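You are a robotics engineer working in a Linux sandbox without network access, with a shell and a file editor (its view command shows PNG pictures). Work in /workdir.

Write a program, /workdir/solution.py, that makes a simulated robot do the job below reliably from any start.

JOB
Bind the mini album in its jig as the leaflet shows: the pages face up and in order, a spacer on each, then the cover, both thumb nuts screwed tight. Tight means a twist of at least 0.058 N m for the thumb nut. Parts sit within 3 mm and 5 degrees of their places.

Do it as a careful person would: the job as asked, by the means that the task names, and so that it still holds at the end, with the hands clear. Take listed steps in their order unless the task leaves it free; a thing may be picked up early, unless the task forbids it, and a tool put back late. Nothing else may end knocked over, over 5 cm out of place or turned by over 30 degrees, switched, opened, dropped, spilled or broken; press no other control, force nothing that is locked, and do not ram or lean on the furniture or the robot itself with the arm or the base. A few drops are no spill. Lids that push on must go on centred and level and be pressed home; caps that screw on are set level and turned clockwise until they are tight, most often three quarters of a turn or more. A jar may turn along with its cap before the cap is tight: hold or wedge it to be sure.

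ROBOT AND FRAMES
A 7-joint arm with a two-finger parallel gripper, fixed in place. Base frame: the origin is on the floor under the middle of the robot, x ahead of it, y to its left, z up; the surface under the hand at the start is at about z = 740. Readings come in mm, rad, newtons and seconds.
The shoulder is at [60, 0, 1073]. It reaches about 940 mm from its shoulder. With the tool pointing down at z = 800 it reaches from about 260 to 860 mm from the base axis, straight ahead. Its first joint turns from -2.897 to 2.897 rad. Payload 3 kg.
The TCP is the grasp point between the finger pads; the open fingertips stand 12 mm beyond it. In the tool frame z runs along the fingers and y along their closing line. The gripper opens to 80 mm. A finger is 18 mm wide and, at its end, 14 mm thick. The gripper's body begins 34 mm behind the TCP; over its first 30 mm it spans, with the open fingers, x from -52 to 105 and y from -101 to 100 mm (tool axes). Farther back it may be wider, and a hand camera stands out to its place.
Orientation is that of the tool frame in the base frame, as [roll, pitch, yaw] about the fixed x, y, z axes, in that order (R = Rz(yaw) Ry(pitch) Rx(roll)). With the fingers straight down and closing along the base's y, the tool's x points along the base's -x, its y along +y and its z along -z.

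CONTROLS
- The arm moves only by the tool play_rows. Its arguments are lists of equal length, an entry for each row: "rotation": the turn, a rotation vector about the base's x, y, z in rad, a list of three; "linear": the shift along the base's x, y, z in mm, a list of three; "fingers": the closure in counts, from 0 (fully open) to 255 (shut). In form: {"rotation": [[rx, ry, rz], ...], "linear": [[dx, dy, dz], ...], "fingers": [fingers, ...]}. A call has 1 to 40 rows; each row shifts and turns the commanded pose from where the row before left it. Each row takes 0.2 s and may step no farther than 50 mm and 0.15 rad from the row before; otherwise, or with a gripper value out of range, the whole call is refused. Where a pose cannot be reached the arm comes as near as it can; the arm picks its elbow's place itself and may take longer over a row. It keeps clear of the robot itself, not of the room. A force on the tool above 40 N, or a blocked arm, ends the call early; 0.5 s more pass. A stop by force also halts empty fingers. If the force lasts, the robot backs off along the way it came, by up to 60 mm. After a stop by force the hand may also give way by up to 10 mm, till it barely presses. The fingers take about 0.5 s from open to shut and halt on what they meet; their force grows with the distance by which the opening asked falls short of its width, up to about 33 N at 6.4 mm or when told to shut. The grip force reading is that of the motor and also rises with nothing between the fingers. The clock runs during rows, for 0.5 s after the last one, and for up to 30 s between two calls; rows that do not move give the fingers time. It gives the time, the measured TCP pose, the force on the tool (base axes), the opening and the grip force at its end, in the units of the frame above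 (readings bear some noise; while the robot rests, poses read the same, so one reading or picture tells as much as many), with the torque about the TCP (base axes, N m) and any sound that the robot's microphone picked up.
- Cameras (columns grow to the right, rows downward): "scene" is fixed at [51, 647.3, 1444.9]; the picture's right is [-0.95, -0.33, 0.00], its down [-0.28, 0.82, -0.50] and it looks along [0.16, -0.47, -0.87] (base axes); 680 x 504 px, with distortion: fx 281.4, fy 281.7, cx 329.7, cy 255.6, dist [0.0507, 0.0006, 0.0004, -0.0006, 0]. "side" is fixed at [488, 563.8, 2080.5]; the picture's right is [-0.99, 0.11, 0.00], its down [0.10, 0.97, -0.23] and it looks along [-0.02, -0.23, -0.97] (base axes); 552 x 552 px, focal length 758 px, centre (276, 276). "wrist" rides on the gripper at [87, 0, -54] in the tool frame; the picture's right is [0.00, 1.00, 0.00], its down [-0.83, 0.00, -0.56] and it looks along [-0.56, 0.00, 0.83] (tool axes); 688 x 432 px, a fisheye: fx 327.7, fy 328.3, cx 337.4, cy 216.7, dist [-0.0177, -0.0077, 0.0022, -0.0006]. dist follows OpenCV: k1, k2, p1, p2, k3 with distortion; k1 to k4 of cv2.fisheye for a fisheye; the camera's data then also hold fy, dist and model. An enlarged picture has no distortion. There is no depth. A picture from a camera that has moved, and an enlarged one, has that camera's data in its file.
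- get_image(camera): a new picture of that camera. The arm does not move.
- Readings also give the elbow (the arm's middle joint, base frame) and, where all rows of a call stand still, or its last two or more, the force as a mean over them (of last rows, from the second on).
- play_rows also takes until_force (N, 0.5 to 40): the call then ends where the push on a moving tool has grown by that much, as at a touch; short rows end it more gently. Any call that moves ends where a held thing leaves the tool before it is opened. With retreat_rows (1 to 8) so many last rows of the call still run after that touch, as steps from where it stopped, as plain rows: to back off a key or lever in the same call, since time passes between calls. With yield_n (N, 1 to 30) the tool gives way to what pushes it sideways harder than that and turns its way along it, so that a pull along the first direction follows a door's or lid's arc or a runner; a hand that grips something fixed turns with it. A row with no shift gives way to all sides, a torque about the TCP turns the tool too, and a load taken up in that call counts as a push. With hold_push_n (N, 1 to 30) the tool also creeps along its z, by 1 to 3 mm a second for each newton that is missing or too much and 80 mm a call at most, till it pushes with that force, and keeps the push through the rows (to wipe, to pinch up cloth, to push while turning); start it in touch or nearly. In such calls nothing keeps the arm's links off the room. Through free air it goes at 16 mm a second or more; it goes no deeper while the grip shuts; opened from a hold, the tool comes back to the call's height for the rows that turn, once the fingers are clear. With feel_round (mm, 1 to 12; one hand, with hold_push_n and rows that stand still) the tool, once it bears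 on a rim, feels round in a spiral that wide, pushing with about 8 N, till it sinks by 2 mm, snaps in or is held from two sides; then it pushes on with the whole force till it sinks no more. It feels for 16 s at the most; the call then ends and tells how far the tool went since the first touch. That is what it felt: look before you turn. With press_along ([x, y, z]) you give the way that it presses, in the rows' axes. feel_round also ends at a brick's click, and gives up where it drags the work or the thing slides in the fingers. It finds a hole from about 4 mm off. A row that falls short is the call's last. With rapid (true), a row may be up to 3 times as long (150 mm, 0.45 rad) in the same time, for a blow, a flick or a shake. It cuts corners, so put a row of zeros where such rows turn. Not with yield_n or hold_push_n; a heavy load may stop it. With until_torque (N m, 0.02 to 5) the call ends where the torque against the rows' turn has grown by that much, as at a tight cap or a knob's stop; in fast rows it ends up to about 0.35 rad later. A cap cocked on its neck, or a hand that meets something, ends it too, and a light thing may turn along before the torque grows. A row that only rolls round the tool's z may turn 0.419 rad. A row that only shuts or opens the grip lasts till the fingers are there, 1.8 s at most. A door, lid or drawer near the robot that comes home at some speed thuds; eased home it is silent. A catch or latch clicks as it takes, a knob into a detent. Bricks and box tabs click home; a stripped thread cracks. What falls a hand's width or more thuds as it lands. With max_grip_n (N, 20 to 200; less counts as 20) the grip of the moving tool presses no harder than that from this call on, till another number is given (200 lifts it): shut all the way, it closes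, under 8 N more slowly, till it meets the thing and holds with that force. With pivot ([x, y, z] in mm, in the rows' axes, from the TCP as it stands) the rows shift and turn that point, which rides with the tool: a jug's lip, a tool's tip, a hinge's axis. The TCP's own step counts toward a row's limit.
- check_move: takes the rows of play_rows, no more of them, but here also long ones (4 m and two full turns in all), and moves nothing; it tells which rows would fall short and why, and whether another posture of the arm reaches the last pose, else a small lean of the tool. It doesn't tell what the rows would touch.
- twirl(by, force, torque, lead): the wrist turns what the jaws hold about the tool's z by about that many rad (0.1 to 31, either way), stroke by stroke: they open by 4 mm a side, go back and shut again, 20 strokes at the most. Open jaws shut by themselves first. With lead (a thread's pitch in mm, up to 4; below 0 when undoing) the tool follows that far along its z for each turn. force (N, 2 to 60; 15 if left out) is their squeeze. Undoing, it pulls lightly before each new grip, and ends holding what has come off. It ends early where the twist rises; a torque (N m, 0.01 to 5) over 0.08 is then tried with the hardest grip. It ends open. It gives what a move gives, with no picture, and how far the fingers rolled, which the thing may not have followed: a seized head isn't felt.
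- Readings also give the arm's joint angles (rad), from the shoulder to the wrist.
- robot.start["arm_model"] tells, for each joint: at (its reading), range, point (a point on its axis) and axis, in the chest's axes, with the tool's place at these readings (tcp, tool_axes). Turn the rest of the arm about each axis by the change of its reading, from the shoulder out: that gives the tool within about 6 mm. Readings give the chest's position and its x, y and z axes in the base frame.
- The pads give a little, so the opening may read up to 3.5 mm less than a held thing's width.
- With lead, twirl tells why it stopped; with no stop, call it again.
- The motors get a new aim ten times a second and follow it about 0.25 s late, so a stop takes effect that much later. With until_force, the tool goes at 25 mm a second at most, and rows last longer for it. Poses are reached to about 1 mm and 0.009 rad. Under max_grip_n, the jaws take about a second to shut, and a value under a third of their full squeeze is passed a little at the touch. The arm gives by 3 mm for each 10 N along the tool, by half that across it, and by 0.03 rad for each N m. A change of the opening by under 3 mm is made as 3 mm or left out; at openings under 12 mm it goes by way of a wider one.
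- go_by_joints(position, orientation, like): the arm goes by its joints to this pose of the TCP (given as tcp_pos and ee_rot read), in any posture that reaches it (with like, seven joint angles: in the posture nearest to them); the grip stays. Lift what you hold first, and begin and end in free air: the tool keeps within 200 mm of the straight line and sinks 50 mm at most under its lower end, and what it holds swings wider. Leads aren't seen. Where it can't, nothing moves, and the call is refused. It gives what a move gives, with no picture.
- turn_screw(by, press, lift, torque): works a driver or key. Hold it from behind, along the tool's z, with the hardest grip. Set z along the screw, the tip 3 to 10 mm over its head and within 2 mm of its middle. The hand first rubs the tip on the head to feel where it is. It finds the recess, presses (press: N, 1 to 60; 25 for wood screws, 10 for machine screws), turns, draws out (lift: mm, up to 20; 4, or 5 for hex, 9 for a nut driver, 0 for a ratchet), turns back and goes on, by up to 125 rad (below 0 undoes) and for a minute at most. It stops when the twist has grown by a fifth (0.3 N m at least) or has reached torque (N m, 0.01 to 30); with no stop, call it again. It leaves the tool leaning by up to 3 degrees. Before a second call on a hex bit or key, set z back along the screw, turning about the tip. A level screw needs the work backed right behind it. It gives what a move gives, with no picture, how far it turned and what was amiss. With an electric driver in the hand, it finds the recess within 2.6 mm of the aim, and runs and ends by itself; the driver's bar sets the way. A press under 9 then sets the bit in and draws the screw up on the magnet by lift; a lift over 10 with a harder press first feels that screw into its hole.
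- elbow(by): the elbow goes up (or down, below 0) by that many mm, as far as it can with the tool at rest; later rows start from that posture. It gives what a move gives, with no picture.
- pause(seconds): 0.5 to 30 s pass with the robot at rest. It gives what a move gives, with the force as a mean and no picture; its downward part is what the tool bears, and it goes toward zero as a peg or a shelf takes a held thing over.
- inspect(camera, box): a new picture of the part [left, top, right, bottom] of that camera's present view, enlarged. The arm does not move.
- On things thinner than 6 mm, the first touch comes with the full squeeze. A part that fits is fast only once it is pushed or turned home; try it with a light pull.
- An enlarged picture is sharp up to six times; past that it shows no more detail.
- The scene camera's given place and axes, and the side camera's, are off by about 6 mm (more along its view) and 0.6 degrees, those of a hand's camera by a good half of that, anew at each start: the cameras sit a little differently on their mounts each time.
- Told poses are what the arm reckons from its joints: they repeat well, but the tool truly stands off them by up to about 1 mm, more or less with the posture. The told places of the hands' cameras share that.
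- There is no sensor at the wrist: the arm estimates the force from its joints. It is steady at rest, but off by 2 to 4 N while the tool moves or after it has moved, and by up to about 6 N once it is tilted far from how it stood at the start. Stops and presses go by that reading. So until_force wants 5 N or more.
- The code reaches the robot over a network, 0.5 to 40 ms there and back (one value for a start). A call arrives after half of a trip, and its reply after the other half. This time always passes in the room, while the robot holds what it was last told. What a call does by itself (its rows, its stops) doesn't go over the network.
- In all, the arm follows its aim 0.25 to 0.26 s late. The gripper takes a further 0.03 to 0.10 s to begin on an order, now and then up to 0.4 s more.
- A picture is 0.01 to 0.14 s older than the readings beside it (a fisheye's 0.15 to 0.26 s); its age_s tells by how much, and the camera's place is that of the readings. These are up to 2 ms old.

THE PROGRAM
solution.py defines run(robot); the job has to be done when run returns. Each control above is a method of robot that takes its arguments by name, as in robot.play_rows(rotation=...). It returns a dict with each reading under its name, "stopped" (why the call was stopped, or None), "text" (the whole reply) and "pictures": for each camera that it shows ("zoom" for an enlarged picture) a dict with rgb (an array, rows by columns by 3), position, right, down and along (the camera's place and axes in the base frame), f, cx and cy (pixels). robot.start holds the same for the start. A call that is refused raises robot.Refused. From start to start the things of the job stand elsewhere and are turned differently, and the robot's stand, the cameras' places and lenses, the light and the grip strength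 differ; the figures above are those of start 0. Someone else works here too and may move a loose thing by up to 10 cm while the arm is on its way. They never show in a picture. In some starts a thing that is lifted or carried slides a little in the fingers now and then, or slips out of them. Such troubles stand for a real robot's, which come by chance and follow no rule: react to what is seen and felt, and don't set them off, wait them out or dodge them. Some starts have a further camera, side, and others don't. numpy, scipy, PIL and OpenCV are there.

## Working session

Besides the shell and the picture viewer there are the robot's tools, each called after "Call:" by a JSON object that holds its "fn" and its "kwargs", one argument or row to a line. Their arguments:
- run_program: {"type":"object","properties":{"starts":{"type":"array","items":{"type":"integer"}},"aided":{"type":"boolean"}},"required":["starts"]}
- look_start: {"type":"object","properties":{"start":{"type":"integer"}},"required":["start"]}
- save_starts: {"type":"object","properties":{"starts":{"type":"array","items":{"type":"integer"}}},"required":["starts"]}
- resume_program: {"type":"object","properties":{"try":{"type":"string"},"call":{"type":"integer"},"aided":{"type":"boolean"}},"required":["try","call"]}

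Start 0 reads:
clock: 0.0
tcp_pos: [514.2, 221.0, 993.2]
ee_rot: [-3.141, 0.0, -3.141]
force: [0.0, 0.0, 0.0]
moment: [0.0, 0.0, 0.0]
width: 80.0
grasp_force: 0.0
joint angles: [0.442, -0.026, 0.01, 2.318, 0.0, 0.852, 0.454]
elbow: [126.8, 32.0, 1391.0]
chest position: [-0.0, -0.0, 1073.1]
chest axes: [[1.0, 0.0, 0.0], [0.0, 1.0, 0.0], [0.0, 0.0, 1.0]]
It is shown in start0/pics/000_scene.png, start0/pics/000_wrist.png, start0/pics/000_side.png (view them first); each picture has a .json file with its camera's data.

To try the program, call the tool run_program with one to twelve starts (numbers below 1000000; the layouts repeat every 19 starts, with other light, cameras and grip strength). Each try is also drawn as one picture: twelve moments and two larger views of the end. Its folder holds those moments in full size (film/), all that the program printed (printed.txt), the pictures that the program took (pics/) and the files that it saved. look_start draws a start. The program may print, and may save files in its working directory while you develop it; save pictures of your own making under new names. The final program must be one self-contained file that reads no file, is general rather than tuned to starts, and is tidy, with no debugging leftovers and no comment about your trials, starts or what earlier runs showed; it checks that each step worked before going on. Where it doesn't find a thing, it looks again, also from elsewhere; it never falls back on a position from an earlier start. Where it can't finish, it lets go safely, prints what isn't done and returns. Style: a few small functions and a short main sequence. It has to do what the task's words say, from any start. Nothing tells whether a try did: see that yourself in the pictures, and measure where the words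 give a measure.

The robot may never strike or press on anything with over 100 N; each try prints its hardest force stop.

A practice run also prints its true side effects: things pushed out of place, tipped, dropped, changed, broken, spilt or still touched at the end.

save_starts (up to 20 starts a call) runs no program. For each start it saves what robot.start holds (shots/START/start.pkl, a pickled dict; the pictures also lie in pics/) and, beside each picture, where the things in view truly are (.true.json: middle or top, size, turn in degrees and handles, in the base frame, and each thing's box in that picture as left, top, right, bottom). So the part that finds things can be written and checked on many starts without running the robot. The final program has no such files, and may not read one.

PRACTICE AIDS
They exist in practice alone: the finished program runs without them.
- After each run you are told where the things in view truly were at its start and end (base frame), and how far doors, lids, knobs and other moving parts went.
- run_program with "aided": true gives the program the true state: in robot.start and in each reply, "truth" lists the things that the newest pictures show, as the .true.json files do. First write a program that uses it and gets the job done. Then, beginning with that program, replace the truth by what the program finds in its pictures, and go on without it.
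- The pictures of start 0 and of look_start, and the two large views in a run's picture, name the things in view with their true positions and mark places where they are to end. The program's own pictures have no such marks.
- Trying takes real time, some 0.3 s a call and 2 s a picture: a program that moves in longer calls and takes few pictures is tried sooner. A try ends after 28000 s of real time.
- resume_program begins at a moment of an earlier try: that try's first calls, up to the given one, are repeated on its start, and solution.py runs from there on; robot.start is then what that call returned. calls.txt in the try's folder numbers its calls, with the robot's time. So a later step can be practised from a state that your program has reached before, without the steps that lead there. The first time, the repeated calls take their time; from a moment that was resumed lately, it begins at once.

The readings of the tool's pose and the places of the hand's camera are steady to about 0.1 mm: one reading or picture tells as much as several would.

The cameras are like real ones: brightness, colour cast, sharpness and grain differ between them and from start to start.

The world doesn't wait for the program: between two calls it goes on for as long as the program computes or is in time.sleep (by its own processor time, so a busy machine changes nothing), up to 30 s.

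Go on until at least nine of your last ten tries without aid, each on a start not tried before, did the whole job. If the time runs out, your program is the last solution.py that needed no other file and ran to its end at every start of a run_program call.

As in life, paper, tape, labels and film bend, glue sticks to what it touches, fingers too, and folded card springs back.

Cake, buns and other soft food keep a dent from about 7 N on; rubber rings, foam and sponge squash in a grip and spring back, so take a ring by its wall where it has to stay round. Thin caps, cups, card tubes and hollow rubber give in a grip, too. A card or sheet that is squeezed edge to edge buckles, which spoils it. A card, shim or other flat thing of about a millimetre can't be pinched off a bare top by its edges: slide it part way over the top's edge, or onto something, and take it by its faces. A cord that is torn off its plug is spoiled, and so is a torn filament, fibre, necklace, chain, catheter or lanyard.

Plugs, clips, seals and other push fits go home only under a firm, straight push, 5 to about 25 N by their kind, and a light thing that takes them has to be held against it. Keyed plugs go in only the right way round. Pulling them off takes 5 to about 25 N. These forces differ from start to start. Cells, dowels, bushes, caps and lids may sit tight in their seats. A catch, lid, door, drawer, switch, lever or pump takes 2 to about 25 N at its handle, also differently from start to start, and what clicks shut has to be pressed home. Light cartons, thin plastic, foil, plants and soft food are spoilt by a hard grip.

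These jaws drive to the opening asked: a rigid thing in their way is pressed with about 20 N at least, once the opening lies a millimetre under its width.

```bash
cd /workdir; ls -laR . | head -50; cat start0/pics/*.json; nproc; free -g; python3 -V
```

```text
.:
total 16
drwxr-xr-x  4 agent agent 4096 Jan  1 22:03 .
drwxr-xr-x 22 root  root  4096 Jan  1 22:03 ..
drwxr-xr-x  2 agent agent 4096 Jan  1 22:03 pics
drwxr-xr-x  3 agent agent 4096 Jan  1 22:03 start0

./pics:
total 8
drwxr-xr-x 2 agent agent 4096 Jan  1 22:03 .
drwxr-xr-x 4 agent agent 4096 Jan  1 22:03 ..

./start0:
total 12
drwxr-xr-x 3 agent agent 4096 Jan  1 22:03 .
drwxr-xr-x 4 agent agent 4096 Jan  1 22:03 ..
drwxr-xr-x 2 agent agent 4096 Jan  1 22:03 pics

./start0/pics:
total 1356
drwxr-xr-x 2 agent agent   4096 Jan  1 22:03 .
drwxr-xr-x 3 agent agent   4096 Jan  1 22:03 ..
-rw-r--r-- 1 agent agent    273 Jan  1  1970 000_scene.json
-rw-r--r-- 1 agent agent 501961 Jan  1  1970 000_scene.png
-rw-r--r-- 1 agent agent    195 Jan  1  1970 000_side.json
-rw-r--r-- 1 agent agent 458775 Jan  1  1970 000_side.png
-rw-r--r-- 1 agent agent    269 Jan  1  1970 000_wrist.json
-rw-r--r-- 1 agent agent 399502 Jan  1  1970 000_wrist.png
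{"position": [51.0, 647.3, 1444.9], "right": [-0.9455, -0.3257, 0.0], "down": [-0.2825, 0.8201, -0.4977], "along": [0.1621, -0.4706, -0.8673], "f": 281.4, "cx": 329.7, "cy": 255.6, "fy": 281.7, "dist": [0.0507, 0.0006, 0.0004, -0.0006, 0], "model": "radial", "age_s": 0.07}{"position": [488.0, 563.8, 2080.5], "right": [-0.9945, 0.1051, 0.0], "down": [0.1024, 0.9681, -0.2287], "along": [-0.024, -0.2274, -0.9735], "f": 758.3, "cx": 276.0, "cy": 276.0, "age_s": 0.117}{"position": [427.7, 221.2, 1045.2], "right": [0.0001, 1.0, -0.0008], "down": [0.827, 0.0003, 0.5623], "along": [0.5623, -0.0008, -0.827], "f": 327.7, "cx": 337.4, "cy": 216.7, "fy": 328.3, "dist": [-0.0177, -0.0077, 0.0022, -0.0006], "model": "fisheye", "age_s": 0.19}2
               total        used        free      shared  buff/cache   available
Mem:               3           0           3           0           0           3
Swap:              0           0           0
Python 3.13.15
```

View /workdir/start0/pics/000_scene.png

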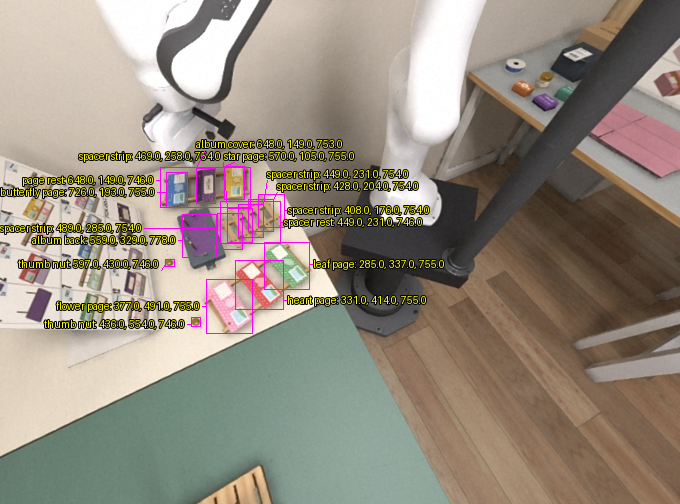

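View /workdir/start0/pics/000_wrist.png

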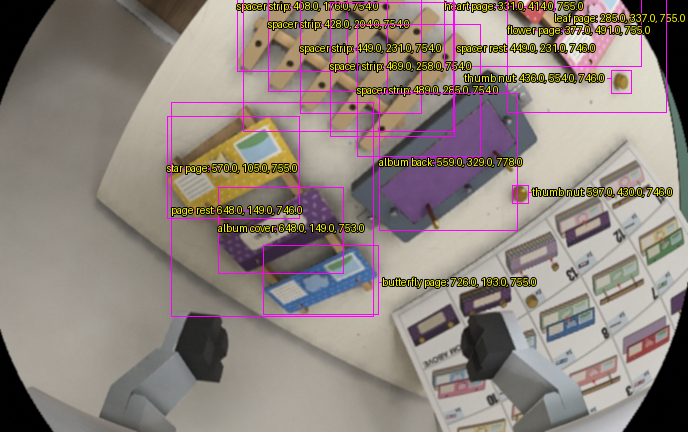

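View /workdir/start0/pics/000_side.png

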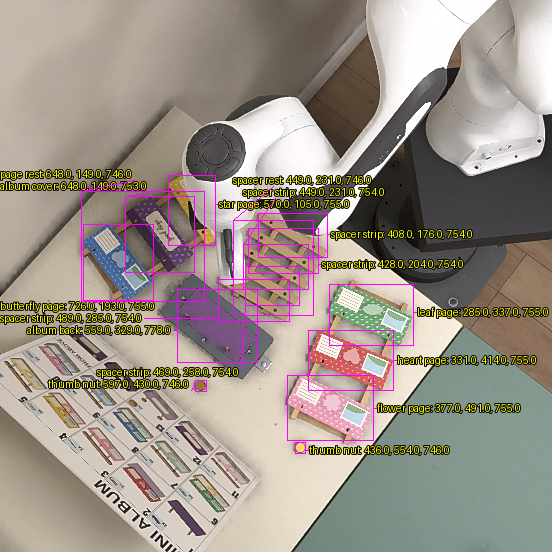

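Call:
{"fn": "save_starts", "kwargs": {
  "starts": [0,1,2,3,4,5,6,7,8,9,10,11,12,13,14,15,16,17,18]
}}

```text
shots/0: start.pkl, pics/000_scene.true.json, pics/000_wrist.true.json, pics/000_side.true.json
shots/1: start.pkl, pics/000_scene.true.json, pics/000_wrist.true.json, pics/000_side.true.json
shots/2: start.pkl, pics/000_scene.true.json, pics/000_wrist.true.json, pics/000_side.true.json
shots/3: start.pkl, pics/000_scene.true.json, pics/000_wrist.true.json, pics/000_side.true.json
shots/4: start.pkl, pics/000_scene.true.json, pics/000_wrist.true.json, pics/000_side.true.json
shots/5: start.pkl, pics/000_scene.true.json, pics/000_wrist.true.json, pics/000_side.true.json
shots/6: start.pkl, pics/000_scene.true.json, pics/000_wrist.true.json, pics/000_side.true.json
shots/7: start.pkl, pics/000_scene.true.json, pics/000_wrist.true.json, pics/000_side.true.json
shots/8: start.pkl, pics/000_scene.true.json, pics/000_wrist.true.json, pics/000_side.true.json
shots/9: start.pkl, pics/000_scene.true.json, pics/000_wrist.true.json, pics/000_side.true.json
shots/10: start.pkl, pics/000_scene.true.json, pics/000_wrist.true.json, pics/000_side.true.json
shots/11: start.pkl, pics/000_scene.true.json, pics/000_wrist.true.json, pics/000_side.true.json
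shots/12: start.pkl, pics/000_scene.true.json, pics/000_wrist.true.json, pics/000_side.true.json
shots/13: start.pkl, pics/000_scene.true.json, pics/000_wrist.true.json, pics/000_side.true.json
shots/14: start.pkl, pics/000_scene.true.json, pics/000_wrist.true.json, pics/000_side.true.json
shots/15: start.pkl, pics/000_scene.true.json, pics/000_wrist.true.json, pics/000_side.true.json
shots/16: start.pkl, pics/000_scene.true.json, pics/000_wrist.true.json, pics/000_side.true.json
shots/17: start.pkl, pics/000_scene.true.json, pics/000_wrist.true.json, pics/000_side.true.json
shots/18: start.pkl, pics/000_scene.true.json, pics/000_wrist.true.json, pics/000_side.true.json
```

```bash
cd /workdir; ls shots/0 shots/0/pics; cat shots/0/pics/000_side.true.json; echo; python3 -c "
import pickle
s=pickle.load(open('shots/0/start.pkl','rb'))
for k,v in s.items():
    if k=='pictures':
        for c,p in v.items(): print(c,{a:(b if a!='rgb' else b.shape) for a,b in p.items()})
    else: print(k,v)
"; pip list 2>/dev/null
```

```text
shots/0:
pics
start.pkl

shots/0/pics:
000_scene.json
000_scene.png
000_scene.true.json
000_side.json
000_side.png
000_side.true.json
000_wrist.json
000_wrist.png
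000_wrist.true.json
{"time_s": 0.0, "things": [{"name": "heart page", "centre": [331.0, 414.0, 755.0], "size": [140.0, 58.0, 6.0], "yaw": -29.0, "tilt": 0, "foot_top_z": [752.0, 758.0], "box": [308, 330, 393, 390]}, {"name": "spacer strip", "centre": [408.0, 176.0, 754.0], "size": [140.0, 16.0, 4.0], "yaw": -37.0, "tilt": 0, "foot_top_z": [752.0, 756.0], "box": [258, 213, 327, 257]}, {"name": "star page", "centre": [570.0, 105.0, 755.0], "size": [140.0, 58.0, 6.0], "yaw": -64.0, "tilt": 0, "foot_top_z": [752.0, 758.0], "box": [168, 175, 215, 245]}, {"name": "spacer strip", "centre": [428.0, 204.0, 754.0], "size": [140.0, 16.0, 4.0], "yaw": -37.0, "tilt": 0, "foot_top_z": [752.0, 756.0], "box": [248, 228, 318, 273]}, {"name": "leaf page", "centre": [285.0, 337.0, 755.0], "size": [140.0, 58.0, 6.0], "yaw": -32.0, "tilt": 0, "foot_top_z": [752.0, 758.0], "box": [329, 284, 413, 345]}, {"name": "spacer strip", "centre": [449.0, 231.0, 754.0], "size": [140.0, 16.0, 4.0], "yaw": -37.0, "tilt": 0, "foot_top_z": [752.0, 756.0], "box": [243, 244, 308, 289]}, {"name": "butterfly page", "centre": [726.0, 193.0, 755.0], "size": [140.0, 58.0, 6.0], "yaw": -58.0, "tilt": 0, "foot_top_z": [752.0, 758.0], "box": [83, 224, 153, 300]}, {"name": "spacer strip", "centre": [469.0, 258.0, 754.0], "size": [140.0, 16.0, 4.0], "yaw": -37.0, "tilt": 0, "foot_top_z": [752.0, 756.0], "box": [245, 266, 299, 305]}, {"name": "flower page", "centre": [377.0, 491.0, 755.0], "size": [140.0, 58.0, 6.0], "yaw": -33.0, "tilt": 0, "foot_top_z": [752.0, 758.0], "box": [287, 375, 373, 440]}, {"name": "spacer strip", "centre": [489.0, 285.0, 754.0], "size": [140.0, 16.0, 4.0], "yaw": -37.0, "tilt": 0, "foot_top_z": [752.0, 756.0], "box": [218, 279, 289, 321]}, {"name": "album cover", "centre": [648.0, 149.0, 753.0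], "size": [140.0, 58.0, 3.0], "yaw": -60.0, "tilt": 0, "foot_top_z": [752.0, 755.0], "box": [125, 196, 194, 272]}, {"name": "thumb nut", "centre": [436.0, 554.0, 746.0], "size": [18.0, 18.0, 12.0], "yaw": 18.0, "tilt": 0, "foot_top_z": [740.0, 752.0], "box": [295, 442, 305, 453]}, {"name": "thumb nut", "centre": [597.0, 430.0, 746.0], "size": [18.0, 18.0, 12.0], "yaw": 108.0, "tilt": 0, "foot_top_z": [740.0, 752.0], "box": [195, 380, 206, 391]}, {"name": "spacer rest", "centre": [449.0, 231.0, 746.0], "size": [70.0, 165.0, 12.0], "yaw": -37.0, "tilt": 0, "foot_top_z": [740.0, 752.0], "box": [233, 220, 313, 315]}, {"name": "album back", "centre": [559.0, 329.0, 778.0], "size": [140.0, 58.0, 44.0], "yaw": -45.0, "tilt": 0, "foot_top_z": [756.0, 800.0], "box": [177, 289, 257, 362]}, {"name": "page rest", "centre": [648.0, 149.0, 746.0], "size": [110.0, 270.0, 12.0], "yaw": -61.0, "tilt": 0, "foot_top_z": [740.0, 752.0], "box": [81, 191, 204, 301]}]}
stopped None
text clock: 0.0
tcp_pos: [514.2, 221.0, 993.2]
ee_rot: [-3.141, 0.0, -3.141]
force: [0.0, 0.0, 0.0]
moment: [0.0, 0.0, 0.0]
width: 80.0
grasp_force: 0.0
joint angles: [0.442, -0.026, 0.01, 2.318, 0.0, 0.852, 0.454]
elbow: [126.8, 32.0, 1391.0]
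chest position: [-0.0, -0.0, 1073.1]
chest axes: [[1.0, 0.0, 0.0], [0.0, 1.0, 0.0], [0.0, 0.0, 1.0]]
clock 0.0
tcp_pos [514.2, 221.0, 993.2]
ee_rot [-3.141, 0.0, -3.141]
force [0.0, 0.0, 0.0]
moment [0.0, 0.0, 0.0]
width 80.0
grasp_force 0.0
joint angles [0.442, -0.026, 0.01, 2.318, 0.0, 0.852, 0.454]
elbow [126.8, 32.0, 1391.0]
chest position [-0.0, -0.0, 1073.1]
chest axes [[1.0, 0.0, 0.0], [0.0, 1.0, 0.0], [0.0, 0.0, 1.0]]
scene {'position': array([  51. ,  647.3, 1444.9]), 'right': array([-0.9455, -0.3257,  0.    ]), 'down': array([-0.2825,  0.8201, -0.4977]), 'along': array([ 0.1621, -0.4706, -0.8673]), 'f': 281.4, 'cx': 329.7, 'cy': 255.6, 'fy': 281.7, 'dist': array([ 0.0507,  0.0006,  0.0004, -0.0006,  0.    ]), 'model': 'radial', 'age_s': 0.07, 'rgb': (504, 680, 3)}
wrist {'position': array([ 427.7,  221.2, 1045.2]), 'right': array([ 1.e-04,  1.e+00, -8.e-04]), 'down': array([8.270e-01, 3.000e-04, 5.623e-01]), 'along': array([ 5.623e-01, -8.000e-04, -8.270e-01]), 'f': 327.7, 'cx': 337.4, 'cy': 216.7, 'fy': 328.3, 'dist': array([-0.0177, -0.0077,  0.0022, -0.0006]), 'model': 'fisheye', 'age_s': 0.19, 'rgb': (432, 688, 3)}
side {'position': array([ 488. ,  563.8, 2080.5]), 'right': array([-0.9945,  0.1051,  0.    ]), 'down': array([ 0.1024,  0.9681, -0.2287]), 'along': array([-0.024 , -0.2274, -0.9735]), 'f': 758.3, 'cx': 276.0, 'cy': 276.0, 'age_s': 0.117, 'rgb': (552, 552, 3)}
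arm_model {'at': [0.44192, -0.0267, 0.01065, 2.3171, 0.0, 0.85172, 0.45309], 'range': [[-2.86234, 2.86234], [-1.72788, 1.72788], [-2.86234, 2.86234], [0.10472, 3.03687], [-2.86234, 2.86234], [-0.57596, 3.12414], [-3.64774, 2.07694]], 'point': [[60.0, 0.0, 0.0], [60.0, 0.0, 0.0], [52.4, -3.6, 315.9], [126.5, 32.5, 318.1], [435.2, 182.5, 127.1], [435.2, 182.5, 127.1], [514.3, 220.9, 20.0]], 'axis': [[0.0, 0.0, 1.0], [-0.4276, 0.9039, 0.0], [-0.0241, -0.0114, 0.9996], [-0.4373, 0.8993, -0.0003], [0.6764, 0.3287, -0.6591], [-0.4373, 0.8993, -0.0003], [-0.0004, -0.0005, -1.0]], 'slides': [False, False, False, False, False, False, False], 'tcp': [514.2, 220.9, -80.0], 'tool_axes': [[-1.0, 0.0004, 0.0004], [0.0004, 1.0, -0.0005], [-0.0004, -0.0005, -1.0]]}
```

```bash
cd /workdir; mkdir -p v; python3 -c "
from PIL import Image
for cam,W,H in (('scene',680,504),('side',552,552),('wrist',688,432)):
    for g,rng in enumerate((range(0,6),range(6,12),range(12,19))):
        rng=list(rng)
        n=len(rng)
        im=Image.new('RGB',(W*3,H*((n+2)//3)))
        for i,s in enumerate(rng):
            im.paste(Image.open(f'shots/{s}/pics/000_{cam}.png'),((i%3)*W,(i//3)*H))
        im.save(f'v/{cam}{g}.png')
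"
python3 - <<'E'
import json,pickle
for s in range(19):
    st=pickle.load(open(f'/workdir/shots/{s}/start.pkl','rb'))
    print('---',s,st['tcp_pos'],st['ee_rot'],st['joint angles'],st['chest position'],[ (c,st[c]['rgb'].shape,round(st[c]['f']),st[c]['position'].round().tolist()) for c in ('scene','side','wrist') if c in st])
    seen={}
    for c in ('side','scene','wrist'):
        for t in json.load(open(f'/workdir/shots/{s}/pics/000_{c}.true.json'))['things']:
            seen[(t['name'],tuple(t['centre']))]=t
    print('; '.join(f"{t['name']} {[int(x) for x in t['centre']]} {t['yaw']:.0f}" for k,t in sorted(seen.items()) ))
E
```

```text
--- 0 [514.2, 221.0, 993.2] [-3.141, 0.0, -3.141] [0.442, -0.026, 0.01, 2.318, 0.0, 0.852, 0.454] [-0.0, -0.0, 1073.1] []
album back [559, 329, 778] -45; album cover [648, 149, 753] -60; butterfly page [726, 193, 755] -58; flower page [377, 491, 755] -33; heart page [331, 414, 755] -29; leaf page [285, 337, 755] -32; page rest [648, 149, 746] -61; spacer rest [449, 231, 746] -37; spacer strip [408, 176, 754] -37; spacer strip [428, 204, 754] -37; spacer strip [449, 231, 754] -37; spacer strip [469, 258, 754] -37; spacer strip [489, 285, 754] -37; star page [570, 105, 755] -64; thumb nut [436, 554, 746] 18; thumb nut [597, 430, 746] 108
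--- 1 [375.6, 147.9, 1010.3] [-3.142, 0.002, 3.142] [0.422, -0.55, 0.016, 2.773, 0.009, 0.916, 0.431] [0.1, -0.0, 1073.0] []
album back [595, 293, 778] -45; album cover [673, 107, 753] -46; butterfly page [739, 168, 755] -44; flower page [425, 428, 755] -51; heart page [358, 368, 755] -47; leaf page [290, 309, 755] -50; page rest [358, 368, 746] -49; spacer rest [480, 218, 746] -43; spacer strip [434, 168, 754] -43; spacer strip [457, 193, 754] -43; spacer strip [480, 218, 754] -43; spacer strip [504, 243, 754] -43; spacer strip [527, 268, 754] -43; star page [607, 46, 755] -50; thumb nut [482, 518, 746] -86; thumb nut [589, 406, 746] -87
--- 2 [459.1, -146.5, 1058.7] [3.141, 0.0, -3.142] [-0.052, -0.37, -0.284, 2.48, -0.119, 1.021, -0.257] [-0.0, 0.2, 1072.9] []
album cover [602, 69, 753] -50; butterfly page [672, 125, 755] -48; flower page [324, 445, 755] -46; heart page [262, 381, 755] -42; leaf page [199, 316, 755] -45; page rest [602, 69, 746] -51; spacer strip [362, 169, 754] -41; spacer strip [384, 194, 754] -41; spacer strip [407, 220, 754] -41; spacer strip [429, 245, 754] -41; spacer strip [451, 271, 754] -41; star page [532, 13, 755] -54; thumb nut [497, 160, 746] 32; thumb nut [648, 286, 746] 63
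--- 3 [185.6, 394.6, 1058.0] [-3.142, 0.0, -3.142] [1.257, -0.391, 0.005, 2.515, 0.002, 1.018, 1.262] [-0.0, -0.0, 1072.9] []
album back [213, 528, 778] 0; album cover [425, 488, 753] -8; butterfly page [439, 577, 755] -6; flower page [-30, 572, 755] 9; heart page [-13, 483, 755] 13; leaf page [4, 395, 755] 10; page rest [-13, 483, 746] 11; spacer rest [200, 382, 746] -17; spacer strip [180, 317, 754] -17; spacer strip [190, 350, 754] -17; spacer strip [200, 382, 754] -17; spacer strip [210, 415, 754] -17; spacer strip [219, 448, 754] -17; star page [411, 399, 755] -12; thumb nut [106, 447, 746] 7; thumb nut [230, 586, 746] -69
--- 4 [285.5, 464.8, 1013.3] [-3.142, 0.0, -3.142] [1.103, -0.024, 0.017, 2.257, 0.0, 0.909, 1.119] [-0.0, 0.1, 1072.9] []
album back [524, 293, 778] -45; album cover [656, 98, 753] -53; butterfly page [729, 151, 755] -51; flower page [392, 495, 755] -43; heart page [333, 427, 755] -39; leaf page [275, 359, 755] -42; page rest [333, 427, 746] -41; spacer rest [405, 207, 746] -26; spacer strip [375, 146, 754] -26; spacer strip [390, 177, 754] -26; spacer strip [405, 207, 754] -26; spacer strip [420, 238, 754] -26; spacer strip [435, 268, 754] -26; star page [584, 44, 755] -57; thumb nut [500, 120, 746] 55; thumb nut [656, 275, 746] -68
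--- 5 [480.1, 69.3, 1060.6] [-3.141, 0.0, -3.142] [0.154, -0.356, 0.009, 2.477, 0.003, 1.019, 0.159] [0.0, 0.0, 1073.1] []
album back [453, 364, 778] -45; album cover [554, 147, 753] -39; butterfly page [612, 216, 755] -37; flower page [283, 519, 755] -48; heart page [218, 456, 755] -44; leaf page [154, 393, 755] -47; page rest [554, 147, 746] -40; spacer rest [355, 259, 746] -32; spacer strip [319, 201, 754] -32; spacer strip [337, 230, 754] -32; spacer strip [355, 259, 754] -32; spacer strip [373, 287, 754] -32; spacer strip [392, 316, 754] -32; star page [496, 78, 755] -43; thumb nut [455, 451, 746] -90; thumb nut [540, 373, 746] -166
--- 6 [51.4, -524.5, 1018.1] [-3.142, 0.0, -3.141] [-1.587, -0.009, 0.0, 2.222, 0.0, 0.927, -1.587] [0.1, 0.1, 1072.9] []
album back [293, -453, 778] -135; album cover [73, -562, 753] -139; butterfly page [131, -632, 755] -137; flower page [466, -276, 755] -132; heart page [397, -218, 755] -128; leaf page [329, -160, 755] -131; page rest [73, -562, 746] -140; spacer rest [175, -378, 746] -145; spacer strip [135, -322, 754] -145; spacer strip [155, -350, 754] -145; spacer strip [175, -378, 754] -145; spacer strip [194, -406, 754] -145; spacer strip [214, -433, 754] -145; star page [16, -493, 755] -143; thumb nut [218, -669, 746] -121; thumb nut [296, -292, 746] -112
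--- 7 [175.2, 335.1, 1083.4] [3.141, 0.0, 3.14] [1.222, -0.621, 0.017, 2.628, 0.01, 1.134, 1.232] [0.0, -0.0, 1073.1] []
album back [453, 364, 778] -45; album cover [528, 148, 753] -44; butterfly page [592, 211, 755] -42; flower page [283, 519, 755] -44; heart page [223, 452, 755] -40; leaf page [164, 385, 755] -43; page rest [223, 452, 746] -42; spacer rest [338, 268, 746] -28; spacer strip [306, 208, 754] -28; spacer strip [322, 238, 754] -28; spacer strip [338, 268, 754] -28; spacer strip [354, 298, 754] -28; spacer strip [370, 328, 754] -28; star page [464, 85, 755] -48; thumb nut [500, 436, 746] 55; thumb nut [642, 118, 746] 124
--- 8 [466.5, 133.4, 995.4] [-3.141, 0.0, -3.142] [-0.059, -0.274, 0.379, 2.562, 0.133, 0.84, 0.215] [0.0, 0.0, 1073.1] []
album back [630, 329, 778] -45; album cover [708, 91, 753] -52; butterfly page [779, 146, 755] -50; flower page [495, 516, 755] -39; heart page [441, 444, 755] -35; leaf page [388, 372, 755] -38; page rest [708, 91, 746] -53; spacer rest [528, 216, 746] -23; spacer strip [502, 153, 754] -23; spacer strip [515, 185, 754] -23; spacer strip [528, 216, 754] -23; spacer strip [542, 247, 754] -23; spacer strip [555, 279, 754] -23; star page [636, 36, 755] -56; thumb nut [739, 359, 746] -83; thumb nut [824, 221, 746] -60
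--- 9 [339.7, -346.2, 1091.4] [3.142, 0.0, -3.141] [0.03, -0.494, -0.826, 2.349, -0.387, 1.171, -0.576] [-0.1, 0.1, 1073.1] []
album back [258, -489, 778] -135; album cover [31, -548, 753] -137; butterfly page [92, -614, 755] -135; flower page [430, -317, 755] -125; heart page [355, -269, 755] -121; leaf page [279, -220, 755] -124; page rest [355, -269, 746] -123; spacer rest [166, -386, 746] -145; spacer strip [127, -330, 754] -145; spacer strip [146, -358, 754] -145; spacer strip [166, -386, 754] -145; spacer strip [185, -414, 754] -145; spacer strip [204, -442, 754] -145; star page [-30, -481, 755] -141; thumb nut [229, -668, 746] 22; thumb nut [277, -560, 746] -158
--- 10 [481.8, -9.7, 1070.7] [3.142, 0.0, -3.142] [-0.007, -0.379, -0.016, 2.47, -0.007, 1.051, -0.017] [0.1, -0.1, 1073.0] []
album back [528, -163, 778] -90; album cover [458, -375, 753] -86; butterfly page [548, -371, 755] -84; flower page [533, 51, 755] -97; heart page [444, 59, 755] -93; leaf page [354, 67, 755] -96; page rest [444, 59, 746] -95; spacer rest [366, -132, 746] -93; spacer strip [298, -128, 754] -93; spacer strip [332, -130, 754] -93; spacer strip [366, -132, 754] -93; spacer strip [400, -134, 754] -93; spacer strip [434, -136, 754] -93; star page [369, -379, 755] -90; thumb nut [620, -68, 746] 85; thumb nut [680, 111, 746] -61
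--- 11 [388.5, 138.7, 1095.4] [-3.141, 0.0, -3.142] [0.4, -0.621, 0.0, 2.597, 0.0, 1.166, 0.4] [0.1, -0.0, 1073.0] []
album cover [410, -440, 753] -83; butterfly page [499, -430, 755] -81; flower page [497, 32, 755] -85; heart page [408, 21, 755] -81; leaf page [319, 10, 755] -84; page rest [408, 21, 746] -83; spacer strip [313, -175, 754] -82; spacer strip [347, -170, 754] -82; spacer strip [381, -166, 754] -82; spacer strip [414, -161, 754] -82; spacer strip [448, -157, 754] -82; star page [321, -450, 755] -87; thumb nut [461, -276, 746] -70; thumb nut [617, -265, 746] 136
--- 12 [376.1, 414.7, 1019.0] [-3.141, 0.0, 3.141] [0.915, -0.019, 0.005, 2.232, 0.0, 0.927, 0.92] [0.1, 0.1, 1073.1] []
album back [453, 364, 778] -45; album cover [558, 124, 753] -43; butterfly page [620, 188, 755] -41; flower page [307, 555, 755] -47; heart page [244, 491, 755] -43; leaf page [180, 427, 755] -46; leaflet [562, 590, 873] -48; page rest [244, 491, 746] -45; spacer strip [359, 151, 754] -22; spacer strip [371, 183, 754] -22; spacer strip [384, 214, 754] -22; spacer strip [396, 246, 754] -22; spacer strip [409, 278, 754] -22; star page [495, 59, 755] -47; thumb nut [486, 470, 746] -115; thumb nut [711, 389, 746] -80
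--- 13 [467.6, 290.9, 1088.7] [-3.142, 0.0, 3.142] [0.593, -0.154, 0.026, 2.197, 0.005, 1.096, 0.616] [-0.1, 0.1, 1073.1] []
album back [453, 364, 778] -45; album cover [528, 141, 753] -46; butterfly page [594, 202, 755] -44; flower page [344, 514, 755] -55; heart page [271, 460, 755] -51; leaf page [199, 406, 755] -54; page rest [528, 141, 746] -47; spacer rest [350, 284, 746] -46; spacer strip [302, 237, 754] -46; spacer strip [326, 261, 754] -46; spacer strip [351, 284, 754] -46; spacer strip [375, 308, 754] -46; spacer strip [400, 332, 754] -46; star page [462, 80, 755] -50; thumb nut [509, 421, 746] -65; thumb nut [547, 438, 746] 33
--- 14 [362.1, -155.2, 1054.7] [3.142, 0.002, 3.141] [-0.457, -0.648, -0.017, 2.723, -0.012, 1.065, -0.464] [0.0, 0.1, 1073.2] []
album cover [702, 86, 753] -43; butterfly page [764, 151, 755] -41; flower page [451, 440, 755] -48; heart page [387, 378, 755] -44; leaf page [322, 315, 755] -47; spacer strip [368, 148, 754] -56; spacer strip [396, 167, 754] -56; spacer strip [424, 186, 754] -56; spacer strip [452, 205, 754] -56; spacer strip [480, 225, 754] -56; star page [639, 22, 755] -47; thumb nut [245, 379, 746] -103; thumb nut [540, 110, 746] 158
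--- 15 [236.5, -326.5, 1043.3] [3.142, 0.0, -3.142] [-1.019, -0.518, -0.054, 2.66, -0.031, 1.0, -1.049] [-0.1, 0.0, 1073.2] []
album back [293, -453, 778] -135; album cover [71, -554, 753] -137; butterfly page [131, -621, 755] -135; flower page [440, -279, 755] -143; heart page [383, -209, 755] -139; leaf page [326, -140, 755] -142; page rest [383, -209, 746] -141; spacer rest [229, -315, 746] -127; spacer strip [174, -274, 754] -127; spacer strip [202, -295, 754] -127; spacer strip [229, -315, 754] -127; spacer strip [256, -336, 754] -127; spacer strip [283, -357, 754] -127; star page [10, -488, 755] -141; thumb nut [106, -351, 746] 149; thumb nut [307, -540, 746] -48
--- 16 [444.0, -146.4, 1096.5] [-3.14, 0.0, 3.14] [-0.342, -0.438, -0.019, 2.454, -0.01, 1.126, -0.354] [0.1, 0.0, 1073.1] []
album cover [689, 110, 753] -49; butterfly page [758, 167, 755] -47; flower page [488, 511, 755] -31; heart page [445, 432, 755] -27; leaf page [401, 354, 755] -30; spacer strip [471, 156, 754] -34; spacer strip [490, 185, 754] -34; spacer strip [509, 213, 754] -34; spacer strip [528, 241, 754] -34; spacer strip [546, 270, 754] -34; star page [620, 52, 755] -53; thumb nut [636, 457, 746] 44; thumb nut [734, 384, 746] 55
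--- 17 [439.1, 205.0, 1065.3] [-3.14, 0.0, -3.138] [0.492, -0.342, 0.003, 2.452, 0.0, 1.033, 0.492] [-0.1, -0.1, 1073.2] []
album back [559, 400, 778] -45; album cover [658, 187, 753] -43; butterfly page [720, 252, 755] -41; flower page [451, 595, 755] -56; heart page [378, 542, 755] -52; leaf page [305, 489, 755] -55; page rest [658, 187, 746] -44; spacer rest [454, 293, 746] -42; spacer strip [408, 242, 754] -42; spacer strip [431, 267, 754] -42; spacer strip [454, 293, 754] -42; spacer strip [476, 318, 754] -42; spacer strip [499, 343, 754] -42; star page [595, 122, 755] -47; thumb nut [458, 446, 746] -109; thumb nut [528, 519, 746] -30
--- 18 [461.5, -149.7, 1045.9] [-3.141, 0.0, 3.141] [-0.023, -0.347, -0.321, 2.491, -0.129, 0.986, -0.255] [0.1, -0.0, 1073.0] []
album cover [660, 93, 753] -49; butterfly page [729, 151, 755] -47; flower page [458, 502, 755] -60; heart page [382, 455, 755] -56; leaf page [306, 407, 755] -59; page rest [660, 93, 746] -50; spacer strip [421, 144, 754] -41; spacer strip [444, 170, 754] -41; spacer strip [466, 195, 754] -41; spacer strip [489, 221, 754] -41; spacer strip [511, 246, 754] -41; star page [590, 36, 755] -53; thumb nut [619, 402, 746] 36; thumb nut [782, 210, 746] -19
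```

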